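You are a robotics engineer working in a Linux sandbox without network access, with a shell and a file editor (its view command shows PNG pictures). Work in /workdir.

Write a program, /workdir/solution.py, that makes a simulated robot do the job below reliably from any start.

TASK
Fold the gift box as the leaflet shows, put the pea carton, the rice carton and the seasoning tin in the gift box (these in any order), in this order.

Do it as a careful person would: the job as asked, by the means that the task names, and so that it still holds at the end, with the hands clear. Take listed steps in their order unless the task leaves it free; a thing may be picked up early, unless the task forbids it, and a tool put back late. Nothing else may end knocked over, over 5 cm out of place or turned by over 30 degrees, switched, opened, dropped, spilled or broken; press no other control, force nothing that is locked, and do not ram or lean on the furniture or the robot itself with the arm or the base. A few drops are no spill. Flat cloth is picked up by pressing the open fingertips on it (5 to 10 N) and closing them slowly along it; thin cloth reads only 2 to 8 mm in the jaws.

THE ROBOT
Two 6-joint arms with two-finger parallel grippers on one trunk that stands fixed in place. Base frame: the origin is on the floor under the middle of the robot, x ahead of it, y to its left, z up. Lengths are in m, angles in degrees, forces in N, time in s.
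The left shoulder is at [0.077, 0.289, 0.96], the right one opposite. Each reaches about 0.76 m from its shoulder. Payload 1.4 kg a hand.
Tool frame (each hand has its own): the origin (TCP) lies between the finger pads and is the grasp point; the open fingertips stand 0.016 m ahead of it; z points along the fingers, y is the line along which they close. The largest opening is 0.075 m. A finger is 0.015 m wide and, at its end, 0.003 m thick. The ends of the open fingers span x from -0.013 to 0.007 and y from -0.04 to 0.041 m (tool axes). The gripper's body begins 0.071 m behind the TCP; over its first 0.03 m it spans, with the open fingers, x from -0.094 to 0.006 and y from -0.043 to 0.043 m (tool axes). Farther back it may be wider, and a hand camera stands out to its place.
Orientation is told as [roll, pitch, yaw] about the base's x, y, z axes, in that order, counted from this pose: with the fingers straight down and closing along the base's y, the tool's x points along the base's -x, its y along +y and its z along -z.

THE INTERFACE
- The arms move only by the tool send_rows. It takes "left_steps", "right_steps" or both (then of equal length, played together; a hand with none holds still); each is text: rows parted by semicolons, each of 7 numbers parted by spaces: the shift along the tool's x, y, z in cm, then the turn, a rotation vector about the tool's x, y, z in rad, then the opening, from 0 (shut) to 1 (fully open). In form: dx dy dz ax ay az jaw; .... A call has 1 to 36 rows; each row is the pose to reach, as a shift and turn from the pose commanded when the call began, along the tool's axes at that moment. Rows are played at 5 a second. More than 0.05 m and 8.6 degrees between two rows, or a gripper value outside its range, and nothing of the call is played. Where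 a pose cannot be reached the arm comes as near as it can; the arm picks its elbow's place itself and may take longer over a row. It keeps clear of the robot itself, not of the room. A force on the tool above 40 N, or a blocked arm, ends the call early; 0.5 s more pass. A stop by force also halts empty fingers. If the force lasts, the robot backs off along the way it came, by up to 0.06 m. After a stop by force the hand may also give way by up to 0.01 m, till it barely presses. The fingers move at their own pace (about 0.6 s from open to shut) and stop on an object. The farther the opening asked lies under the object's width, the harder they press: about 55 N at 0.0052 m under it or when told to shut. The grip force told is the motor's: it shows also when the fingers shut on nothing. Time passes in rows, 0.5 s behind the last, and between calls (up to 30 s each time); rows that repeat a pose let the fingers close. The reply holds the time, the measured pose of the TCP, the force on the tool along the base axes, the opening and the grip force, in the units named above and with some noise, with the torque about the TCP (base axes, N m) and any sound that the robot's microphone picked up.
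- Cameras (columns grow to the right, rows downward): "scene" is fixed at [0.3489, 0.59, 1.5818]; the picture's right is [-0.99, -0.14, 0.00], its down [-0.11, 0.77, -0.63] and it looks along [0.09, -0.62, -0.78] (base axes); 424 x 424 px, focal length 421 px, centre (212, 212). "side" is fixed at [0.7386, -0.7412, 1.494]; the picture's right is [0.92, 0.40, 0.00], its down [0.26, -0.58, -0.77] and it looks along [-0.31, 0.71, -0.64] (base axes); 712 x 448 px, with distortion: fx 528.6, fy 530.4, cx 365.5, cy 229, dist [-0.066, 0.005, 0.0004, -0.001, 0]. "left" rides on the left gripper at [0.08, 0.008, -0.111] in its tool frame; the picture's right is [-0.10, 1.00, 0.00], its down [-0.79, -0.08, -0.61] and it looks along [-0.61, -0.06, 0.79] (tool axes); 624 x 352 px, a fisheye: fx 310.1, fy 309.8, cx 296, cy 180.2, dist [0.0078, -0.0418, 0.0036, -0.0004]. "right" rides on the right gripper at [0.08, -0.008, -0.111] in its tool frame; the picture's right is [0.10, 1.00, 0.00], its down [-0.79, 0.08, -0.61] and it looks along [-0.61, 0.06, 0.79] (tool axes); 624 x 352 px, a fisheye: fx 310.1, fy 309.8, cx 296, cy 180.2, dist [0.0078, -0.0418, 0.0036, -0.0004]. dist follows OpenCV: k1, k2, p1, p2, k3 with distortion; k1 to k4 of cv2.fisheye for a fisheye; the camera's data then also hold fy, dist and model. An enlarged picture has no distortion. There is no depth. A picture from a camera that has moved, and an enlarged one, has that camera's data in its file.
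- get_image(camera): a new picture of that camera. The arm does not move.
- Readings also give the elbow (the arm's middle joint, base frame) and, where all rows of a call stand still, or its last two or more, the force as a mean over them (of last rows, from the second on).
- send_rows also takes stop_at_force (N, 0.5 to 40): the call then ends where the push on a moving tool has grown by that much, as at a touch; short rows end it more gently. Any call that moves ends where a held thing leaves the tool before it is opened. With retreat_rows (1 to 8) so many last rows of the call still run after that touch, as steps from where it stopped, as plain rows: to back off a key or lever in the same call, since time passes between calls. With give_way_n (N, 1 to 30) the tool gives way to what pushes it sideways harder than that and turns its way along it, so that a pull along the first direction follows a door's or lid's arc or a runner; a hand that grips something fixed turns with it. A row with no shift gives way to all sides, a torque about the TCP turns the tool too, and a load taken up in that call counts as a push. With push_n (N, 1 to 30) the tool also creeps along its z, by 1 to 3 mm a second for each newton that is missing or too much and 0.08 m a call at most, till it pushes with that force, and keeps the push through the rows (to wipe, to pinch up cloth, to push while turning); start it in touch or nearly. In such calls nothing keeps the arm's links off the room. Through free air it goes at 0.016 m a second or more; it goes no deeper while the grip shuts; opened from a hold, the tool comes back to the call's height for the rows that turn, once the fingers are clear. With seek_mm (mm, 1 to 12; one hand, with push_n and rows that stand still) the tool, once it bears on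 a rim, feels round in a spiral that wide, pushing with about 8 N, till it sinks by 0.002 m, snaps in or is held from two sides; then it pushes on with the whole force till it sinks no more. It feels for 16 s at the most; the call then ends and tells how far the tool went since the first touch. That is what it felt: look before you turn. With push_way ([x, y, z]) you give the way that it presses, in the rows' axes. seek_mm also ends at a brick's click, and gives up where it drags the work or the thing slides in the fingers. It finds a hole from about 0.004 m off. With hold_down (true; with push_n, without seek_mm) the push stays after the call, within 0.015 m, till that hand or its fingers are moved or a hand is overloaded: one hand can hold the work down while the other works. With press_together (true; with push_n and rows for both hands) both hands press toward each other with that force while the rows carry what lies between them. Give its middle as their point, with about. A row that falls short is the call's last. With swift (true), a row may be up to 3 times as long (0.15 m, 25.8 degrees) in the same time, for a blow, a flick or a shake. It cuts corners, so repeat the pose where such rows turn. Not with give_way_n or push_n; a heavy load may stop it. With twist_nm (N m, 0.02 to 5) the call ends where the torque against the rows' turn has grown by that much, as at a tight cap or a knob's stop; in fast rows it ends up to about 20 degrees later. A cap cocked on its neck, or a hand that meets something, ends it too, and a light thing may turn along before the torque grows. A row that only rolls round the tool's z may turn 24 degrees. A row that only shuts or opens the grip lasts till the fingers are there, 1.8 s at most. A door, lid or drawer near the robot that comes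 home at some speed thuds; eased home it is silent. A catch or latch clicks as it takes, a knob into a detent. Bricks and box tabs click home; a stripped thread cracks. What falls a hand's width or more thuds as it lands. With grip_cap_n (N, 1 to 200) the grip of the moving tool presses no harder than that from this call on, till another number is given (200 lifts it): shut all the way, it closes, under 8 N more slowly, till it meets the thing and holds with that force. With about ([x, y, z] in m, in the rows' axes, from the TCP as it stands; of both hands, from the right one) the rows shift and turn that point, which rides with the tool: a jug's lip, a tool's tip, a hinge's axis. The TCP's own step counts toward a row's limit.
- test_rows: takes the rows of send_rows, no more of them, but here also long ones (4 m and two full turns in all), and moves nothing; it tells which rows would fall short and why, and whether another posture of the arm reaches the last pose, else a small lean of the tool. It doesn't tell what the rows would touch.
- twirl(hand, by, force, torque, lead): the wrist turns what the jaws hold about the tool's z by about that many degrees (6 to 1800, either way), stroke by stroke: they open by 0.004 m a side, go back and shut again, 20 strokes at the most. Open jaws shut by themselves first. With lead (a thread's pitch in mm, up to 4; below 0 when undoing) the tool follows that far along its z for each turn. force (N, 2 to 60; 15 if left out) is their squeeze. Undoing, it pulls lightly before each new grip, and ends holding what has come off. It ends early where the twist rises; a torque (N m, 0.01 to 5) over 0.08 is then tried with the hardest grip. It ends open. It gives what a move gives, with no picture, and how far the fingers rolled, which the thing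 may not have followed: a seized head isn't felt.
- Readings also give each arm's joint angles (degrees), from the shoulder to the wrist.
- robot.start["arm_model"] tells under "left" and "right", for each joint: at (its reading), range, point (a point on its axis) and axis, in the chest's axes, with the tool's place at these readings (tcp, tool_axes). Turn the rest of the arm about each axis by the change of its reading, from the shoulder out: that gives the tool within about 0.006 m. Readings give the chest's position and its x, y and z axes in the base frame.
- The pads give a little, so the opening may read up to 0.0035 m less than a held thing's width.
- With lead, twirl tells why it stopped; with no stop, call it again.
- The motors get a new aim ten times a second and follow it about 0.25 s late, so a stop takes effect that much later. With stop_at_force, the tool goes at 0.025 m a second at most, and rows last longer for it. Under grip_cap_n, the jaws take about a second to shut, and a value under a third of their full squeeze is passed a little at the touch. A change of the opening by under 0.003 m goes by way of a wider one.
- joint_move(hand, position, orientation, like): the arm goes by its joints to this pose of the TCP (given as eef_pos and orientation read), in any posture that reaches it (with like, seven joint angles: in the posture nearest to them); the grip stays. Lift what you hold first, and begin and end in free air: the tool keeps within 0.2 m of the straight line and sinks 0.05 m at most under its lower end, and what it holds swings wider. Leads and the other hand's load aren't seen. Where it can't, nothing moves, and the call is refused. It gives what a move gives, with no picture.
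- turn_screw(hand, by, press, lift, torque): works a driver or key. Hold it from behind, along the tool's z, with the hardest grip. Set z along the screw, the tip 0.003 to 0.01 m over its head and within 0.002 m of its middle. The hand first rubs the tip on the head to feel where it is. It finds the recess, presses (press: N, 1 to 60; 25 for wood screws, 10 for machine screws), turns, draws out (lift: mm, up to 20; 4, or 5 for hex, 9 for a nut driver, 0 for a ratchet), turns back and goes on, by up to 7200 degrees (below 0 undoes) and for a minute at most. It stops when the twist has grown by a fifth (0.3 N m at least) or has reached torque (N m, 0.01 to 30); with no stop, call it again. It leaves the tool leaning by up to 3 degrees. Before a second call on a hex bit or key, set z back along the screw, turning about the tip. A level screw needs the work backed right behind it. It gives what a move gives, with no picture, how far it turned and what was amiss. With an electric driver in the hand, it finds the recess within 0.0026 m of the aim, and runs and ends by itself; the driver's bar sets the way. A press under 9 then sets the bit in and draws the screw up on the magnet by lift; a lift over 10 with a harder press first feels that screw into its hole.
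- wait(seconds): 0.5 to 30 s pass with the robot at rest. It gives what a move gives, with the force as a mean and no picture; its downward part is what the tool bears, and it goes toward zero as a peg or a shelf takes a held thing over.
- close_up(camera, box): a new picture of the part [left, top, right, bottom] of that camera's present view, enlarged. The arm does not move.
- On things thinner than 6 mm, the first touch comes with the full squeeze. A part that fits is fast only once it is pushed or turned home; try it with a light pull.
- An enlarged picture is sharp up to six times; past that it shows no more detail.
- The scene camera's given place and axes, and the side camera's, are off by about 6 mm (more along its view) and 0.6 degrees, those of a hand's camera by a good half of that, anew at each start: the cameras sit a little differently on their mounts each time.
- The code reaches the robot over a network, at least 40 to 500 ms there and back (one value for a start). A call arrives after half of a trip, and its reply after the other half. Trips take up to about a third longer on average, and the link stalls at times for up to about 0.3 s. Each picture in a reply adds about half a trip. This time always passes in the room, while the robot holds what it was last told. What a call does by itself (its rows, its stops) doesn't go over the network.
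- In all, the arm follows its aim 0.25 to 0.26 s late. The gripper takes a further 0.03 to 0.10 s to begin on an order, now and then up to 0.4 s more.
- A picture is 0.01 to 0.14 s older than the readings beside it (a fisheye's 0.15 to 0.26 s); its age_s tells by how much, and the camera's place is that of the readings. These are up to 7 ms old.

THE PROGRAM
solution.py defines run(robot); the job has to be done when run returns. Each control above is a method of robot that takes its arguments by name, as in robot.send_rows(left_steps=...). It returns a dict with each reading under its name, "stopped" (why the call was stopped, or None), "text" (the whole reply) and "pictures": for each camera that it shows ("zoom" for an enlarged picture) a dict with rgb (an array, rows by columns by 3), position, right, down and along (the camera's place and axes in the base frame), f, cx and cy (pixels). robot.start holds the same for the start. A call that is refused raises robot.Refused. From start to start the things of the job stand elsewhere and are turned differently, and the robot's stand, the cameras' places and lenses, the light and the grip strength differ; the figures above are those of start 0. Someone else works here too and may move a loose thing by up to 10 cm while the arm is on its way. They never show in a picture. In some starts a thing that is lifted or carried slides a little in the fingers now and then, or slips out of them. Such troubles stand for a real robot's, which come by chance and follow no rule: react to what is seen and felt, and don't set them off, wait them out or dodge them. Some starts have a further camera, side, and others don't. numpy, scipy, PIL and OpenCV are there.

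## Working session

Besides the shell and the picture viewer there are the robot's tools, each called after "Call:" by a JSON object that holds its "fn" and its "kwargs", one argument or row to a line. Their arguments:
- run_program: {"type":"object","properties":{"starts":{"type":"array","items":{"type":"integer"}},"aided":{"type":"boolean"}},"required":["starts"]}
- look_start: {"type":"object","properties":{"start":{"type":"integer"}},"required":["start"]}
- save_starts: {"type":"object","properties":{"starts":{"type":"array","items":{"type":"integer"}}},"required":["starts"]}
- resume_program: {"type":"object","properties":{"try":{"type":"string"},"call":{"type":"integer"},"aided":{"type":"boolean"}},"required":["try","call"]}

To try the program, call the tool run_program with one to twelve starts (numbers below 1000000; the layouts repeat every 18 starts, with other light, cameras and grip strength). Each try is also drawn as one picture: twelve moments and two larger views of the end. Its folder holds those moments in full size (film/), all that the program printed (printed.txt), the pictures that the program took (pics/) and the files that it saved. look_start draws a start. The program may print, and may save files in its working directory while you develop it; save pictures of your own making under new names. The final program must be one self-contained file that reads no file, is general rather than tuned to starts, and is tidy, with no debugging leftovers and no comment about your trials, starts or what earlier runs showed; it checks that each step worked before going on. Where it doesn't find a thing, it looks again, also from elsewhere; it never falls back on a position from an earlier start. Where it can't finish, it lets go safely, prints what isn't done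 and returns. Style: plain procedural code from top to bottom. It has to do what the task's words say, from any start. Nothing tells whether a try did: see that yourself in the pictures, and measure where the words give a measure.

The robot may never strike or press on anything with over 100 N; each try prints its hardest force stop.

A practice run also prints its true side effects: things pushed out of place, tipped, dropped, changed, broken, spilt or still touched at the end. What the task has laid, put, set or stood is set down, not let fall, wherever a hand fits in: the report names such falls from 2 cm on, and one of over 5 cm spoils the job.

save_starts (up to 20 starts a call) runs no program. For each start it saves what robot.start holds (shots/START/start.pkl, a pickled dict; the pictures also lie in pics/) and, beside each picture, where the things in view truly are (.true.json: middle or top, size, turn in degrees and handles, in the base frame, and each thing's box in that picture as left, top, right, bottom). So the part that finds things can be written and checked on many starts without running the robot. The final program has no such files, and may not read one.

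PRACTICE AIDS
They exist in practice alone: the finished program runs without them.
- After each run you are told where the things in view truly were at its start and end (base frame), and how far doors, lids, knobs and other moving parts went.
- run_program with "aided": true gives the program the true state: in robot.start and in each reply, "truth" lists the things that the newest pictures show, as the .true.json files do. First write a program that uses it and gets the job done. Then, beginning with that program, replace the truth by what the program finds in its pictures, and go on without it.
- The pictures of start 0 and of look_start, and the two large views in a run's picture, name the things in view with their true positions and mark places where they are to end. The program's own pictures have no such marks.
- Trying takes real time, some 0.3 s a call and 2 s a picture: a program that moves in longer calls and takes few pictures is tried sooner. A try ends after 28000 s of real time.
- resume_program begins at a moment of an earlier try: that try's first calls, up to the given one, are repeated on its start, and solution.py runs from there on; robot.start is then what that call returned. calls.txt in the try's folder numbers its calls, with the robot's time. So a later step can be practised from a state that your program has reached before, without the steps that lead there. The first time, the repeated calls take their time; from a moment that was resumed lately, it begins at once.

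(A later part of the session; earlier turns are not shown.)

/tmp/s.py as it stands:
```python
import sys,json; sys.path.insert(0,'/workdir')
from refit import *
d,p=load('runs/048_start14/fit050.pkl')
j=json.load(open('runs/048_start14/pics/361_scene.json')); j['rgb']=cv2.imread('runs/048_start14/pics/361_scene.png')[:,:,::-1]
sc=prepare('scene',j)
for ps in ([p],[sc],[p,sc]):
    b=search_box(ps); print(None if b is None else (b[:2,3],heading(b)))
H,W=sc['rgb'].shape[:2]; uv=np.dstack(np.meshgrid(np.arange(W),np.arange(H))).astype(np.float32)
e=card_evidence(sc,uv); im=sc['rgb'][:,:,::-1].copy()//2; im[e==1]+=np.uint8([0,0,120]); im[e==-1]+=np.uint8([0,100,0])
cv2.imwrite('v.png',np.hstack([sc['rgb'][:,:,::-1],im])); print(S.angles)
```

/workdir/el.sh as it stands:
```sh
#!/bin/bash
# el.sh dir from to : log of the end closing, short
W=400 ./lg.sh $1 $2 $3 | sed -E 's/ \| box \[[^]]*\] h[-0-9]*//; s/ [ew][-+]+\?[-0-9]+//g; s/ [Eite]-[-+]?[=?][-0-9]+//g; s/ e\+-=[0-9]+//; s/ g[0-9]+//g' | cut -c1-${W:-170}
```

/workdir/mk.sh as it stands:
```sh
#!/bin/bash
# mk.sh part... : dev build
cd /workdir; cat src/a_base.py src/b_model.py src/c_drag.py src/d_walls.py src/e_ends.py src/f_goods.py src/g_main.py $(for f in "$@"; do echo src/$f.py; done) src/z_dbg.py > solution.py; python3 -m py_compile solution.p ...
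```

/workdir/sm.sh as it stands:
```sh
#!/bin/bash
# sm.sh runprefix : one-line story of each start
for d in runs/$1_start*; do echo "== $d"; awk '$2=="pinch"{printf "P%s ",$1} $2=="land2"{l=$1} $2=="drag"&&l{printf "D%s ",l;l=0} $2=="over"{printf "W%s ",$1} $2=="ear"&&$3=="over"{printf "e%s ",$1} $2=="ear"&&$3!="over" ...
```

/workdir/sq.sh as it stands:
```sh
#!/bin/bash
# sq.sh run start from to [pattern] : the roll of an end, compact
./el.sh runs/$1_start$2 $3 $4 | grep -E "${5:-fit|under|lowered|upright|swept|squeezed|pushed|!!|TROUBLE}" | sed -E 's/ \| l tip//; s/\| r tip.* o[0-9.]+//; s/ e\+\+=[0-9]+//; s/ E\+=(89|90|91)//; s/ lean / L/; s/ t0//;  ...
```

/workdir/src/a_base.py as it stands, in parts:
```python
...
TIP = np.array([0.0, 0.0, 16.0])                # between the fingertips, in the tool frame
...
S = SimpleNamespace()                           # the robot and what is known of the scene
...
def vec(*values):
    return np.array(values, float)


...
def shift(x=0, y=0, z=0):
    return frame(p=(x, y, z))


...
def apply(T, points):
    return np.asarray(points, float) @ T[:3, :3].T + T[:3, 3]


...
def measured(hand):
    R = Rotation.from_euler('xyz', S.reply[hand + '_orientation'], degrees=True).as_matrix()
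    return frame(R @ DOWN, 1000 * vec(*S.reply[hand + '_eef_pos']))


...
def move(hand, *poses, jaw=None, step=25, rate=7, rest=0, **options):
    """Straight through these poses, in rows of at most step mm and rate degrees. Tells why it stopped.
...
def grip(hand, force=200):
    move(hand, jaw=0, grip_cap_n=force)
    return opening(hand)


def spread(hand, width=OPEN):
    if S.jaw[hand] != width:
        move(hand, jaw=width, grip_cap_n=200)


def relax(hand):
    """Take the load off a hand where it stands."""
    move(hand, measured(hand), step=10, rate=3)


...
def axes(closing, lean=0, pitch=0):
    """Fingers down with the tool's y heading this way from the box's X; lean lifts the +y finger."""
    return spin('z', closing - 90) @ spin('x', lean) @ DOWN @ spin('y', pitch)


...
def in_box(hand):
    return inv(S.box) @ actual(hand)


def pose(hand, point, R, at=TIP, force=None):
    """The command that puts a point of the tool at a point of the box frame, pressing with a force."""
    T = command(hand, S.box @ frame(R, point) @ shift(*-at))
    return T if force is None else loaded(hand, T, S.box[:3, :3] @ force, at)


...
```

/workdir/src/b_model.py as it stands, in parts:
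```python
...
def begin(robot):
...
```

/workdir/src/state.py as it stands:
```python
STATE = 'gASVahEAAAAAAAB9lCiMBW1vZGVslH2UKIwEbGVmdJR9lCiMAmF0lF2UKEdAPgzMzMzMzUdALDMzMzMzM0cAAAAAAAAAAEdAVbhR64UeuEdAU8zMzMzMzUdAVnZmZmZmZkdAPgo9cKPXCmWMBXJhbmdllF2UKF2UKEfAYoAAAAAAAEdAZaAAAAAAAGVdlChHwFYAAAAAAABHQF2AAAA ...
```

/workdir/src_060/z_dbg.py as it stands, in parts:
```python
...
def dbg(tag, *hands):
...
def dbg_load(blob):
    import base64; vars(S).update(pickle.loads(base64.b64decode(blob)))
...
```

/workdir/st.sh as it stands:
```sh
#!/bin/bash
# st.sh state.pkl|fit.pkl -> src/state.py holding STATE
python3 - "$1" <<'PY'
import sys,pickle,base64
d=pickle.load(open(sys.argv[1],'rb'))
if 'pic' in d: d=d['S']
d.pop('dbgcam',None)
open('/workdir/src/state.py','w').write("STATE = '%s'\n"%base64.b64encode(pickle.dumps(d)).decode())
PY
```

Call:
{"fn": "resume_program", "kwargs": {
  "try": "063_start48",
  "call": 266,
  "aided": true
}}

```text
start 48: the program ran to its end; ended at 582 s after 70 calls; force stops 0; side effects: none; picture: runs/065_start48/film.png
truly, at the start (base frame, m): gift box middle [0.493, 0.263, 0.741], turned -70.0 degrees; pea carton middle [0.513, -0.199, 0.772], turned -61.0 degrees; gift box inside top [0.497, 0.265, 0.743], turned -70.0 degrees; rice carton middle [0.44, -0.24, 0.772], turned -61.0 degrees; seasoning tin middle [0.42, -0.118, 0.772], turned -151.0 degrees; gift box front wall middle [0.403, 0.231, 0.741], turned to 0.0 degrees (shut 90.0, open 0.0); gift box right front ear middle [0.451, 0.099, 0.741], turned to 0.0 degrees (shut 90.0, open 0.0); gift box right outer wall middle [0.54, 0.131, 0.741], turned to 0.0 degrees (shut 90.0, open 0.0); gift box left front ear middle [0.357, 0.364, 0.741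], turned to 0.0 degrees (shut 90.0, open 0.0); gift box right wall top middle [0.55, 0.103, 0.741], turned to 0.0 degrees (shut 90.0, open 0.0); gift box right inner wall middle [0.56, 0.076, 0.741], turned to 0.0 degrees (shut 90.0, open 0.0); gift box left outer wall middle [0.446, 0.395, 0.741], turned to 0.0 degrees (shut 90.0, open 0.0); gift box left wall top middle [0.436, 0.423, 0.741], turned to 0.0 degrees (shut 90.0, open 0.0); maple board middle [0.453, -0.178, 0.745], turned -151.0 degrees; gift box back wall middle [0.583, 0.295, 0.741], turned to 0.0 degrees (shut 90.0, open 0.0); gift box right back ear middle [0.629, 0.163, 0.741], turned to 0.0 degrees (shut 90.0, open 0.0)
truly, at the end (base frame, m): gift box middle [0.388, 0.213, 0.741], turned 85.0 degrees; pea carton middle [0.513, -0.199, 0.772], turned -61.0 degrees; gift box inside top [0.384, 0.213, 0.743], turned 85.0 degrees; rice carton middle [0.44, -0.24, 0.772], turned -61.0 degrees; seasoning tin middle [0.42, -0.118, 0.772], turned -151.0 degrees; gift box right wall top middle [0.398, 0.323, 0.795], turned to 87.2 degrees (shut 90.0, open 0.0); gift box right back ear middle [0.358, 0.326, 0.769], turned to 89.5 degrees (shut 90.0, open 0.0); gift box right outer wall middle [0.398, 0.326, 0.768], turned to 89.4 degrees (shut 90.0, open 0.0); gift box right inner wall middle [0.397, 0.319, 0.769], turned to 92.0 degrees (shut 90.0, open 0.0); gift box right front ear middle [0.438, 0.319, 0.769], turned to 89.6 degrees (shut 90.0, open 0.0); gift box back wall middle [0.317, 0.219, 0.768], turned to 85.8 degrees (shut 90.0, open 0.0); gift box front wall middle [0.458, 0.206, 0.768], turned to 86.1 degrees (shut 90.0, open 0.0); gift box left back ear middle [0.337, 0.107, 0.769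], turned to 88.9 degrees (shut 90.0, open 0.0); gift box left front ear middle [0.417, 0.098, 0.769], turned to 86.0 degrees (shut 90.0, open 0.0); maple board middle [0.453, -0.178, 0.745], turned -151.0 degrees; gift box left outer wall middle [0.375, 0.073, 0.742], turned to 0.8 degrees (shut 90.0, open 0.0)
truly, parts that move: gift box front wall turns from 90 (shut) to 0 (open) degrees: 0 at the start, 0 to 88.6 on the way, 86.1 at the end; gift box right front ear turns from 90 (shut) to 0 (open) degrees: 0 at the start, 0 to 96 on the way, 89.6 at the end; gift box right outer wall turns from 90 (shut) to 0 (open) degrees: 0 at the start, 0 to 91 on the way, 89.4 at the end; gift box left front ear turns from 90 (shut) to 0 (open) degrees: 0 at the start, 0 to 86 on the way, 86 at the end; gift box right wall top turns from 90 (shut) to 0 (open) degrees: 0 at the start, 0 to 98.6 on the way, 87.2 at the end; gift box right inner wall turns from 90 (shut) to 0 (open) degrees: 0 at the start, 0 to 109.1 on the way, 92 at the end; gift box left outer wall turns from 90 (shut) to 0 (open) degrees: 0 at the start, 0 to 4.5 on the way, 0.8 at the end; gift box left wall top turns from 90 (shut) to 0 (open) degrees: 0 at the start, 0 to 1.9 on the way, 1.2 at the end
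```

```bash
cd /workdir; ./sq.sh 065 48 460 700 "fit|upright|swept|squeezed|pushed|straight|take|TROUBLE|top" | cut -c1-120; awk '$2>=541 && $2<=547' runs/064_start48/calls.txt; ./st.sh runs/064_start48/fit003.pkl; ./mk.sh state x8; awk '$2>=563 && $2<=567' runs/064_start48/calls.txt
```

```text
 474 fit1 88/0 w+ 83~2(73) w- 83~2(82)
 481 take [70 0 29] F [-1 0 2] o2 w-=82 w 89
 494 fit2 152/0 w+ 84~2(88) w- 83~1(82)
 502 take  w-=86 w 88
 509 fit3 149/0 E+ 4~2(0) t+ 2~4(0) i+ 1~4(-0)
 528 upright [-3 114 48] L-11 F [-0 8 3] o0 i 4 t 4 w-=86 w 81
 532 swept [1 138 74] L-24 F [1 1 -1] o60 t2 i 3 t 5 w-=87
 535 swept [3 104 45] L-28 F [2 2 3] o60 i 10 t 79 w-=86 w 83
 !! ['stopped in row 8 (left hand): the held thing left the tool; the commanded pose is no
 538 swept [0 99 35] L-10 F [-2 1 -0] o34 E 88 i 31 t 97 w-=86 w 86
 !! ['stopped in row 6 (left hand): the held thing left the tool; the commanded pose is no
 540 swept [1 98 34] L-9 F [1 -1 1] o34 i 31 t 98 w-=86 w 86
 542 swept [3 97 31] L-5 F [1 2 5] o30 i 38 t 99 w-=86 w 86
 544 swept [1 102 15] F [-0 1 4] o26 i 59 t 99 w-=86 w 86
 546 squeezed [2 108 15] F [-0 3 3] o8 i 109 t 71 w-=86 w 86
 549 pushed [3 111 2] F [-1 1 23] o9 i 96 t 84 w-=86 w 86
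 558 fit4 155/0 E+ 88~1(90) t+ 89~5(84) i+ 93~5(95)
 574 top [-2 109 54] F [-3 -0 21] o69 i 92 t 87 w-=86 w 86
 582 fit5 181/0 E+ 89~1(89) t+ 87~5(87) i+ 93~5(92)
305 541.4 s send_rows
306 542.7 s send_rows
307 543.8 s joint_move
308 545.2 s wait
309 545.6 s get_image
319 563.0 s send_rows
320 564.5 s joint_move
321 565.9 s wait
322 566.2 s get_image
```

Call:
{"fn": "resume_program", "kwargs": {
  "try": "064_start48",
  "call": 322,
  "aided": true
}}

```text
start 48: the program ran to its end; ended at 947 s after 213 calls; force stops 0; side effects: none; picture: runs/066_start48/film.png
truly, at the start (base frame, m): gift box middle [0.493, 0.263, 0.741], turned -70.0 degrees; pea carton middle [0.513, -0.199, 0.772], turned -61.0 degrees; gift box inside top [0.497, 0.265, 0.743], turned -70.0 degrees; rice carton middle [0.44, -0.24, 0.772], turned -61.0 degrees; seasoning tin middle [0.42, -0.118, 0.772], turned -151.0 degrees; gift box front wall middle [0.403, 0.231, 0.741], turned to 0.0 degrees (shut 90.0, open 0.0); gift box right front ear middle [0.451, 0.099, 0.741], turned to 0.0 degrees (shut 90.0, open 0.0); gift box right outer wall middle [0.54, 0.131, 0.741], turned to 0.0 degrees (shut 90.0, open 0.0); gift box left front ear middle [0.357, 0.364, 0.741], turned to 0.0 degrees (shut 90.0, open 0.0); gift box right wall top middle [0.55, 0.103, 0.741], turned to 0.0 degrees (shut 90.0, open 0.0); gift box right inner wall middle [0.56, 0.076, 0.741], turned to 0.0 degrees (shut 90.0, open 0.0); gift box left outer wall middle [0.446, 0.395, 0.741], turned to 0.0 degrees (shut 90.0, open 0.0); gift box left wall top middle [0.436, 0.423, 0.741], turned to 0.0 degrees (shut 90.0, open 0.0); maple board middle [0.453, -0.178, 0.745], turned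 -151.0 degrees; gift box back wall middle [0.583, 0.295, 0.741], turned to 0.0 degrees (shut 90.0, open 0.0); gift box right back ear middle [0.629, 0.163, 0.741], turned to 0.0 degrees (shut 90.0, open 0.0)
truly, at the end (base frame, m): gift box middle [0.38, 0.229, 0.741], turned 87.0 degrees; pea carton middle [0.513, -0.199, 0.772], turned -61.0 degrees; gift box inside top [0.376, 0.229, 0.743], turned 87.0 degrees; rice carton middle [0.44, -0.24, 0.772], turned -61.0 degrees; seasoning tin middle [0.42, -0.118, 0.772], turned -151.0 degrees; gift box right inner wall middle [0.386, 0.351, 0.799], turned to 72.5 degrees (shut 90.0, open 0.0); gift box right wall top middle [0.388, 0.375, 0.786], turned to 35.6 degrees (shut 90.0, open 0.0); gift box right back ear middle [0.344, 0.342, 0.771], turned to 87.6 degrees (shut 90.0, open 0.0); gift box right outer wall middle [0.387, 0.359, 0.762], turned to 51.1 degrees (shut 90.0, open 0.0); gift box right front ear middle [0.425, 0.339, 0.768], turned to 85.2 degrees (shut 90.0, open 0.0); maple board middle [0.453, -0.178, 0.745], turned -151.0 degrees; gift box back wall middle [0.307, 0.233, 0.768], turned to 82.1 degrees (shut 90.0, open 0.0); gift box front wall middle [0.45, 0.225, 0.768], turned to 87.3 degrees (shut 90.0, open 0.0); gift box left back ear middle [0.332, 0.12, 0.771], turned to 88.6 degrees (shut 90.0, open 0.0); gift box left front ear middle [0.413, 0.115, 0.768], turned to 85.7 degrees (shut 90.0, open 0.0); gift box left inner wall middle [0.369, 0.03, 0.743], turned to 0.8 degrees (shut 90.0, open 0.0)
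truly, parts that move: gift box front wall turns from 90 (shut) to 0 (open) degrees: 0 at the start, 0 to 92 on the way, 87.3 at the end; gift box right front ear turns from 90 (shut) to 0 (open) degrees: 0 at the start, 0 to 95.8 on the way, 85.2 at the end; gift box right outer wall turns from 90 (shut) to 0 (open) degrees: 0 at the start, 0 to 91 on the way, 51.1 at the end; gift box left front ear turns from 90 (shut) to 0 (open) degrees: 0 at the start, 0 to 86 on the way, 85.7 at the end; gift box right wall top turns from 90 (shut) to 0 (open) degrees: 0 at the start, 0 to 62.7 on the way, 35.6 at the end; gift box right inner wall turns from 90 (shut) to 0 (open) degrees: 0 at the start, 0 to 123.4 on the way, 72.5 at the end; gift box left outer wall turns from 90 (shut) to 0 (open) degrees: 0 at the start, 0 to 5.2 on the way, 0.4 at the end; gift box left wall top turns from 90 (shut) to 0 (open) degrees: 0 at the start, 0 to 2.4 on the way, 0.7 at the end
the tabs of an end wall have not clicked home
```

```bash
cd /workdir; ./sq.sh 066 48 560 760 "fit|upright|swept|squeezed|pushed|straight|take|TROUBLE|top|click" | cut -c1-120 | head -50
```

```text
 576 fit1 102/0 w+ 87~2(87) w- 86~2(82)
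 583 take [70 0 27] F [-0 0 -0] o2 E 51 i 71 t 34 w-=82 w 91
 596 fit2 146/0 w+ 86~2(87) w- 84~1(82)
 603 take  E 50 i 71 t 34 w-=86 w 87
 610 fit3 186/0 E+ 46~2(50) t+ 46~3(34) i+ 59~3(71)
 620 upright [-4 84 57] L-34 F [-0 6 2] o60 i 71 t 34 w-=85 w 85
 622 swept [-4 90 51] L-29 F [-2 4 2] o60 i 71 t 34 w-=85 w 85
 625 swept [-2 101 24] L-4 F [1 3 3] o31 i 102 t 46 w-=85 w 85
 627 swept [-0 107 13] F [-2 -0 4] o25 i 111 t 48 w-=85 w 85
 628 squeezed [-0 113 13] L2 F [0 3 -0] o8 i 123 t 56 w-=85 w 85
 631 pushed [-0 111 5] F [-0 0 23] o9 i 119 t 60 w-=86 w 85
 641 pushed [0 111 7] F [-2 0 24] o8 i 120 t 60 w-=88 w 86
 651 pushed [2 111 5] F [-1 0 24] o9 i 119 t 61 w-=87 w 86
 661 pushed [2 111 5] F [-2 -0 23] o9 i 119 t 61 w-=87 w 86
 670 fit4 153/0 E+ 50~2(52) t+ 49~3(35) i+ 58~4(72)
 679 take [71 30 27] F [0 0 -1] o2 E 51 i 72 t 35 w-=86 w 92
 682 straight [67 30 30] L2 F [6 -0 6] o2 t2 E 51 i 72 t 35 w-=87 w 92
 691 fit5 164/0 E+ 48~2(51) t+ 47~3(35) i+ 57~4(72)
 701 upright [-5 83 58] L-34 F [-0 6 -0] o60 i 72 t 35 w-=86 w 85
 702 swept [-4 89 52] L-30 F [-1 3 1] o60 i 72 t 35 w-=86 w 85
 705 swept [-1 101 24] L-3 F [-0 4 3] o30 i 103 t 47 w-=86 w 85
 708 swept [-0 106 12] F [0 0 1] o25 i 112 t 48 w-=86 w 85
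 709 squeezed [-0 112 11] L2 F [-1 2 1] o8 i 123 t 56 w-=86 w 85
 713 pushed [-1 111 7] F [-2 -1 24] o9 i 119 t 60 w-=86 w 85
 724 pushed [-0 111 9] F [-3 -1 27] o8 i 120 t 60 w-=88 w 86
 734 pushed [0 111 7] F [-1 1 24] o9 i 119 t 61 w-=87 w 86
 744 pushed [1 111 7] F [-2 -0 26] o9 i 118 t 61 w-=86 w 86
 753 fit6 148/0 E+ 50~2(52) t+ 48~3(35) i+ 58~4(72)
```

```bash
cd /workdir && awk '$2>=626 && $2<=632' runs/066_start48/calls.txt; ./st.sh runs/066_start48/fit003.pkl; cat > src/x9.py <<'E'


def run(robot):
    begin(robot); dbg_load(STATE); hand = 'left'
    S.aim['left'] = measured('left'); S.jaw['left'] = 0
    S.box = S.box @ shift(y=apply(in_box(hand), TIP)[1] - 110)
    dbg('start', hand)
    for lean, cap, f in ((-8, 12, 26), (-16, 12, 26), (-16, 18, 34), (-26, 16, 32), (10, 12, 26), (20, 14, 30), (0, 6, 16), (0, 20, 36)):
        relax(hand); spread(hand, 14 + abs(lean) * 0.7)
        y = 109.5 + 0.25 * lean
        move(hand, pose(hand, vec(0, y, 24), axes(90, -lean)), step=8)
        grip(hand, cap); dbg('grip L%d c%d' % (lean, cap), hand)
        move(hand, pose(hand, vec(0, y, 12), axes(90, -lean), force=vec(0, 0, -f)), jaw=0, step=4, rest=2, grip_cap_n=cap)
        dbg('pushed', hand)
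        if S.clicks: break
    relax(hand)
E
./mk.sh state x9
```

```text
362 626.6 s send_rows
363 627.9 s send_rows
364 631.4 s send_rows
```

Call:
{"fn": "resume_program", "kwargs": {
  "try": "066_start48",
  "call": 363,
  "aided": true
}}

```text
start 48: the program ran to its end; ended at 716 s after 41 calls; force stops 0; side effects: gift is still touched; gift back is still touched; gift right side is still touched; gift right inner is still touched; picture: runs/067_start48/film.png
truly, at the start (base frame, m): gift box middle [0.493, 0.263, 0.741], turned -70.0 degrees; pea carton middle [0.513, -0.199, 0.772], turned -61.0 degrees; gift box inside top [0.497, 0.265, 0.743], turned -70.0 degrees; rice carton middle [0.44, -0.24, 0.772], turned -61.0 degrees; seasoning tin middle [0.42, -0.118, 0.772], turned -151.0 degrees; gift box front wall middle [0.403, 0.231, 0.741], turned to 0.0 degrees (shut 90.0, open 0.0); gift box right front ear middle [0.451, 0.099, 0.741], turned to 0.0 degrees (shut 90.0, open 0.0); gift box right outer wall middle [0.54, 0.131, 0.741], turned to 0.0 degrees (shut 90.0, open 0.0); gift box left front ear middle [0.357, 0.364, 0.741], turned to 0.0 degrees (shut 90.0, open 0.0); gift box right wall top middle [0.55, 0.103, 0.741], turned to 0.0 degrees (shut 90.0, open 0.0); gift box right inner wall middle [0.56, 0.076, 0.741], turned to 0.0 degrees (shut 90.0, open 0.0); gift box left outer wall middle [0.446, 0.395, 0.741], turned to 0.0 degrees (shut 90.0, open 0.0); gift box left wall top middle [0.436, 0.423, 0.741], turned to 0.0 degrees (shut 90.0, open 0.0); maple board middle [0.453, -0.178, 0.745], turned -151.0 degrees; gift box back wall middle [0.583, 0.295, 0.741], turned to 0.0 degrees (shut 90.0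, open 0.0); gift box right back ear middle [0.629, 0.163, 0.741], turned to 0.0 degrees (shut 90.0, open 0.0)
truly, at the end (base frame, m): gift box middle [0.376, 0.228, 0.742], turned 86.0 degrees; pea carton middle [0.513, -0.199, 0.772], turned -61.0 degrees; gift box inside top [0.372, 0.228, 0.744], turned 86.0 degrees; rice carton middle [0.44, -0.24, 0.772], turned -61.0 degrees; seasoning tin middle [0.42, -0.118, 0.772], turned -151.0 degrees; gift box right outer wall middle [0.384, 0.341, 0.768], turned to 90.5 degrees (shut 90.0, open 0.0); gift box right inner wall middle [0.383, 0.335, 0.772], turned to 119.6 degrees (shut 90.0, open 0.0); gift box right back ear middle [0.345, 0.341, 0.767], turned to 90.0 degrees (shut 90.0, open 0.0); gift box right wall top middle [0.383, 0.338, 0.796], turned to 59.9 degrees (shut 90.0, open 0.0); gift box right front ear middle [0.423, 0.335, 0.769], turned to 90.0 degrees (shut 90.0, open 0.0); gift box left back ear middle [0.33, 0.121, 0.769], turned to 88.8 degrees (shut 90.0, open 0.0); gift box back wall middle [0.307, 0.233, 0.769], turned to 89.1 degrees (shut 90.0, open 0.0); gift box left outer wall middle [0.366, 0.089, 0.744], turned to 0.8 degrees (shut 90.0, open 0.0); gift box left front ear middle [0.408, 0.114, 0.771], turned to 85.9 degrees (shut 90.0, open 0.0); gift box left wall top middle [0.364, 0.059, 0.745], turned to 1.0 degrees (shut 90.0, open 0.0); gift box front wall middle [0.447, 0.224, 0.769], turned to 85.8 degrees (shut 90.0, open 0.0)
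truly, parts that move: gift box front wall turns from 90 (shut) to 0 (open) degrees: 0 at the start, 0 to 90.9 on the way, 85.8 at the end; gift box right front ear turns from 90 (shut) to 0 (open) degrees: 0 at the start, 0 to 90 on the way, 90 at the end; gift box right outer wall turns from 90 (shut) to 0 (open) degrees: 0 at the start, 0 to 90.6 on the way, 90.5 at the end; gift box left front ear turns from 90 (shut) to 0 (open) degrees: 0 at the start, 0 to 86 on the way, 85.9 at the end; gift box right wall top turns from 90 (shut) to 0 (open) degrees: 0 at the start, 0 to 62.4 on the way, 59.9 at the end; gift box right inner wall turns from 90 (shut) to 0 (open) degrees: 0 at the start, 0 to 123.9 on the way, 119.6 at the end; gift box left outer wall turns from 90 (shut) to 0 (open) degrees: 0 at the start, 0 to 1 on the way, 0.8 at the end; gift box left wall top turns from 90 (shut) to 0 (open) degrees: 0 at the start, 0 to 1.2 on the way, 1 at the end
```

```bash
cd /workdir; ./sq.sh 067 48 560 760 "start|grip|pushed|!!" | cut -c1-120 | head -50
```

```text
 628 start [4 110 8] F [-0 2 1] o8 i 123 t 56 w-=85 w 85
 634 grip L-8 c12 [0 111 12] L7 F [1 5 -3] o15 t4 i 122 t 55 w-=90 w 85
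 638 pushed [4 110 1] L7 F [-0 4 20] o13 i 119 t 60 w-=87 w 85
 644 grip L-16 c12 [1 112 13] L16 F [2 6 -4] o23 t5 i 123 t 52 w-=91 w 85
 648 pushed [5 111 3] L15 F [2 8 21] o21 i 120 t 58 w-=88 w 86
 655 grip L-16 c18 [1 111 12] L16 F [0 6 -4] o20 t4 i 123 t 55 w-=90 w 86
 660 pushed [5 109 2] L14 F [-0 7 31] o19 i 120 t 60 w-=88 w 86
 667 grip L-26 c16 [3 111 18] L26 F [2 7 -3] o28 t3 i 123 t 54 w-=90 w 86
 673 pushed [7 109 8] L25 F [0 9 31] o27 i 120 t 60 w-=88 w 86
 !! ['stopped in row 4 (left hand): the held thing left the tool; the commanded pose is no
 680 grip L10 c12 [5 107 13] L10 F [-0 2 1] o15 i 122 t 56 w-=87 w 86
 684 pushed [5 103 0] L-8 F [-4 -7 20] o13 i 114 t 62 w-=87 w 86
 690 grip L20 c14 [-2 109 23] L-20 F [-1 -3 0] o22 t2 i 116 t 48 w-=86 w 86
 695 pushed [-6 110 5] L-18 F [-4 -8 29] o20 t1 i 110 t 58 w-=86 w 86
 !! ['stopped in row 3 (left hand): the held thing left the tool; the commanded pose is no
 701 grip L0 c6 [-2 115 12] L-4 F [-0 -0 1] o10 i 121 t 56 w-=86 w 86
 704 pushed [-4 112 1] F [0 2 11] o9 t1 i 120 t 59 w-=86 w 86
 709 grip L0 c20 [-2 117 16] F [-0 3 -3] o8 t7 i 122 t 58 w-=92 w 86
 714 pushed [-5 111 1] F [-0 0 30] o8 i 120 t 60 w-=90 w 86
```

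```bash
cd /workdir; ls; cat mk.sh; cat fin.py; wc -l src/*
```

```text
__pycache__
cam.py
dev.py
e1.py
e2.py
e3.py
e4.py
ears.py
el.sh
ev.py
fin.py
geo.py
harness.py
last.sh
lg.sh
log.txt
mk.sh
mont.py
moves.txt
ortho.py
pics
refit.py
reg.py
regg.py
regl.py
runs
shots
sm.sh
sm2.sh
solution.py
sq.sh
src
src_049
src_052
src_060
src_ctx4
src_ctx5
src_ctx6
st.sh
start0
t1.py
t10.py
t11.py
t12.py
t13.py
t14.py
t2.py
t3.py
t4.py
t5.py
t6.py
t7.py
t8.py
t9.py
v
v.png
vf.py
vis.py
#!/bin/bash
# mk.sh part... : dev build
cd /workdir; cat src/a_base.py src/b_model.py src/c_drag.py src/d_walls.py src/e_ends.py src/f_goods.py src/g_main.py $(for f in "$@"; do echo src/$f.py; done) src/z_dbg.py > solution.py; python3 -m py_compile solution.py
import re, ast, sys
src = ''.join(open('/workdir/src/%s.py' % n).read() for n in 'a_base b_model c_drag d_walls e_ends f_goods g_main'.split())
out = [l for l in src.split('\n') if not (re.match(r'\s*dbg\w*\(', l) or l.rstrip().endswith('# dbg'))]
s = '\n'.join(out)
s = s.replace(""", misfit=misfit(picture, T, panels(now)),
                           change=x, doubt=np.sqrt(np.diag(inv(H))))""", ", misfit=misfit(picture, T, panels(now)))")
s = s.replace("        except (Trouble, S.robot.Refused) as trouble:\n            back_off()", "        except (Trouble, S.robot.Refused):\n            back_off()")
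assert 'dbg' not in s and 'truth' not in s
ast.parse(s)
open(sys.argv[1] if len(sys.argv) > 1 else '/workdir/solution.py', 'w').write(s)
print(len(s.split('\n')), 'lines; longest', max(map(len, s.split('\n'))))
  299 src/a_base.py
  371 src/b_model.py
   67 src/c_drag.py
  105 src/d_walls.py
  319 src/e_ends.py
  246 src/f_goods.py
   83 src/g_main.py
    1 src/state.py
   23 src/x1.py
   16 src/x2.py
   19 src/x3.py
    9 src/x4.py
   16 src/x5.py
   14 src/x6.py
   26 src/x7.py
   10 src/x8.py
   16 src/x9.py
   73 src/z_dbg.py
 1713 total
```

```bash
cd /workdir; cat sm2.sh
```

```text
#!/bin/bash
./sm.sh $1 | sed -E "s/<heard: click, click'\]>/cc/g; s/<heard: click, click', 'stopped[^>]*>/cc<F>/g; s/<stopped (in row [0-9]+ )?\((left|right) hand\): the held[^>]*>/<left>/g; s/<stopped in row [0-9]+ \((left|right) hand\): the force[^>]*>/<F>/g; s/\| r tip.*//; s/packed \{[^},]*,[^},]*,[^}]*\}/OK/; s/([DPWCUGSe])[0-9]+/\1/g; s/ S / /g; s/== runs.[0-9]*_//" | tr -d '\n' | sed 's/start/\n/g' | cut -c1-600; echo
```

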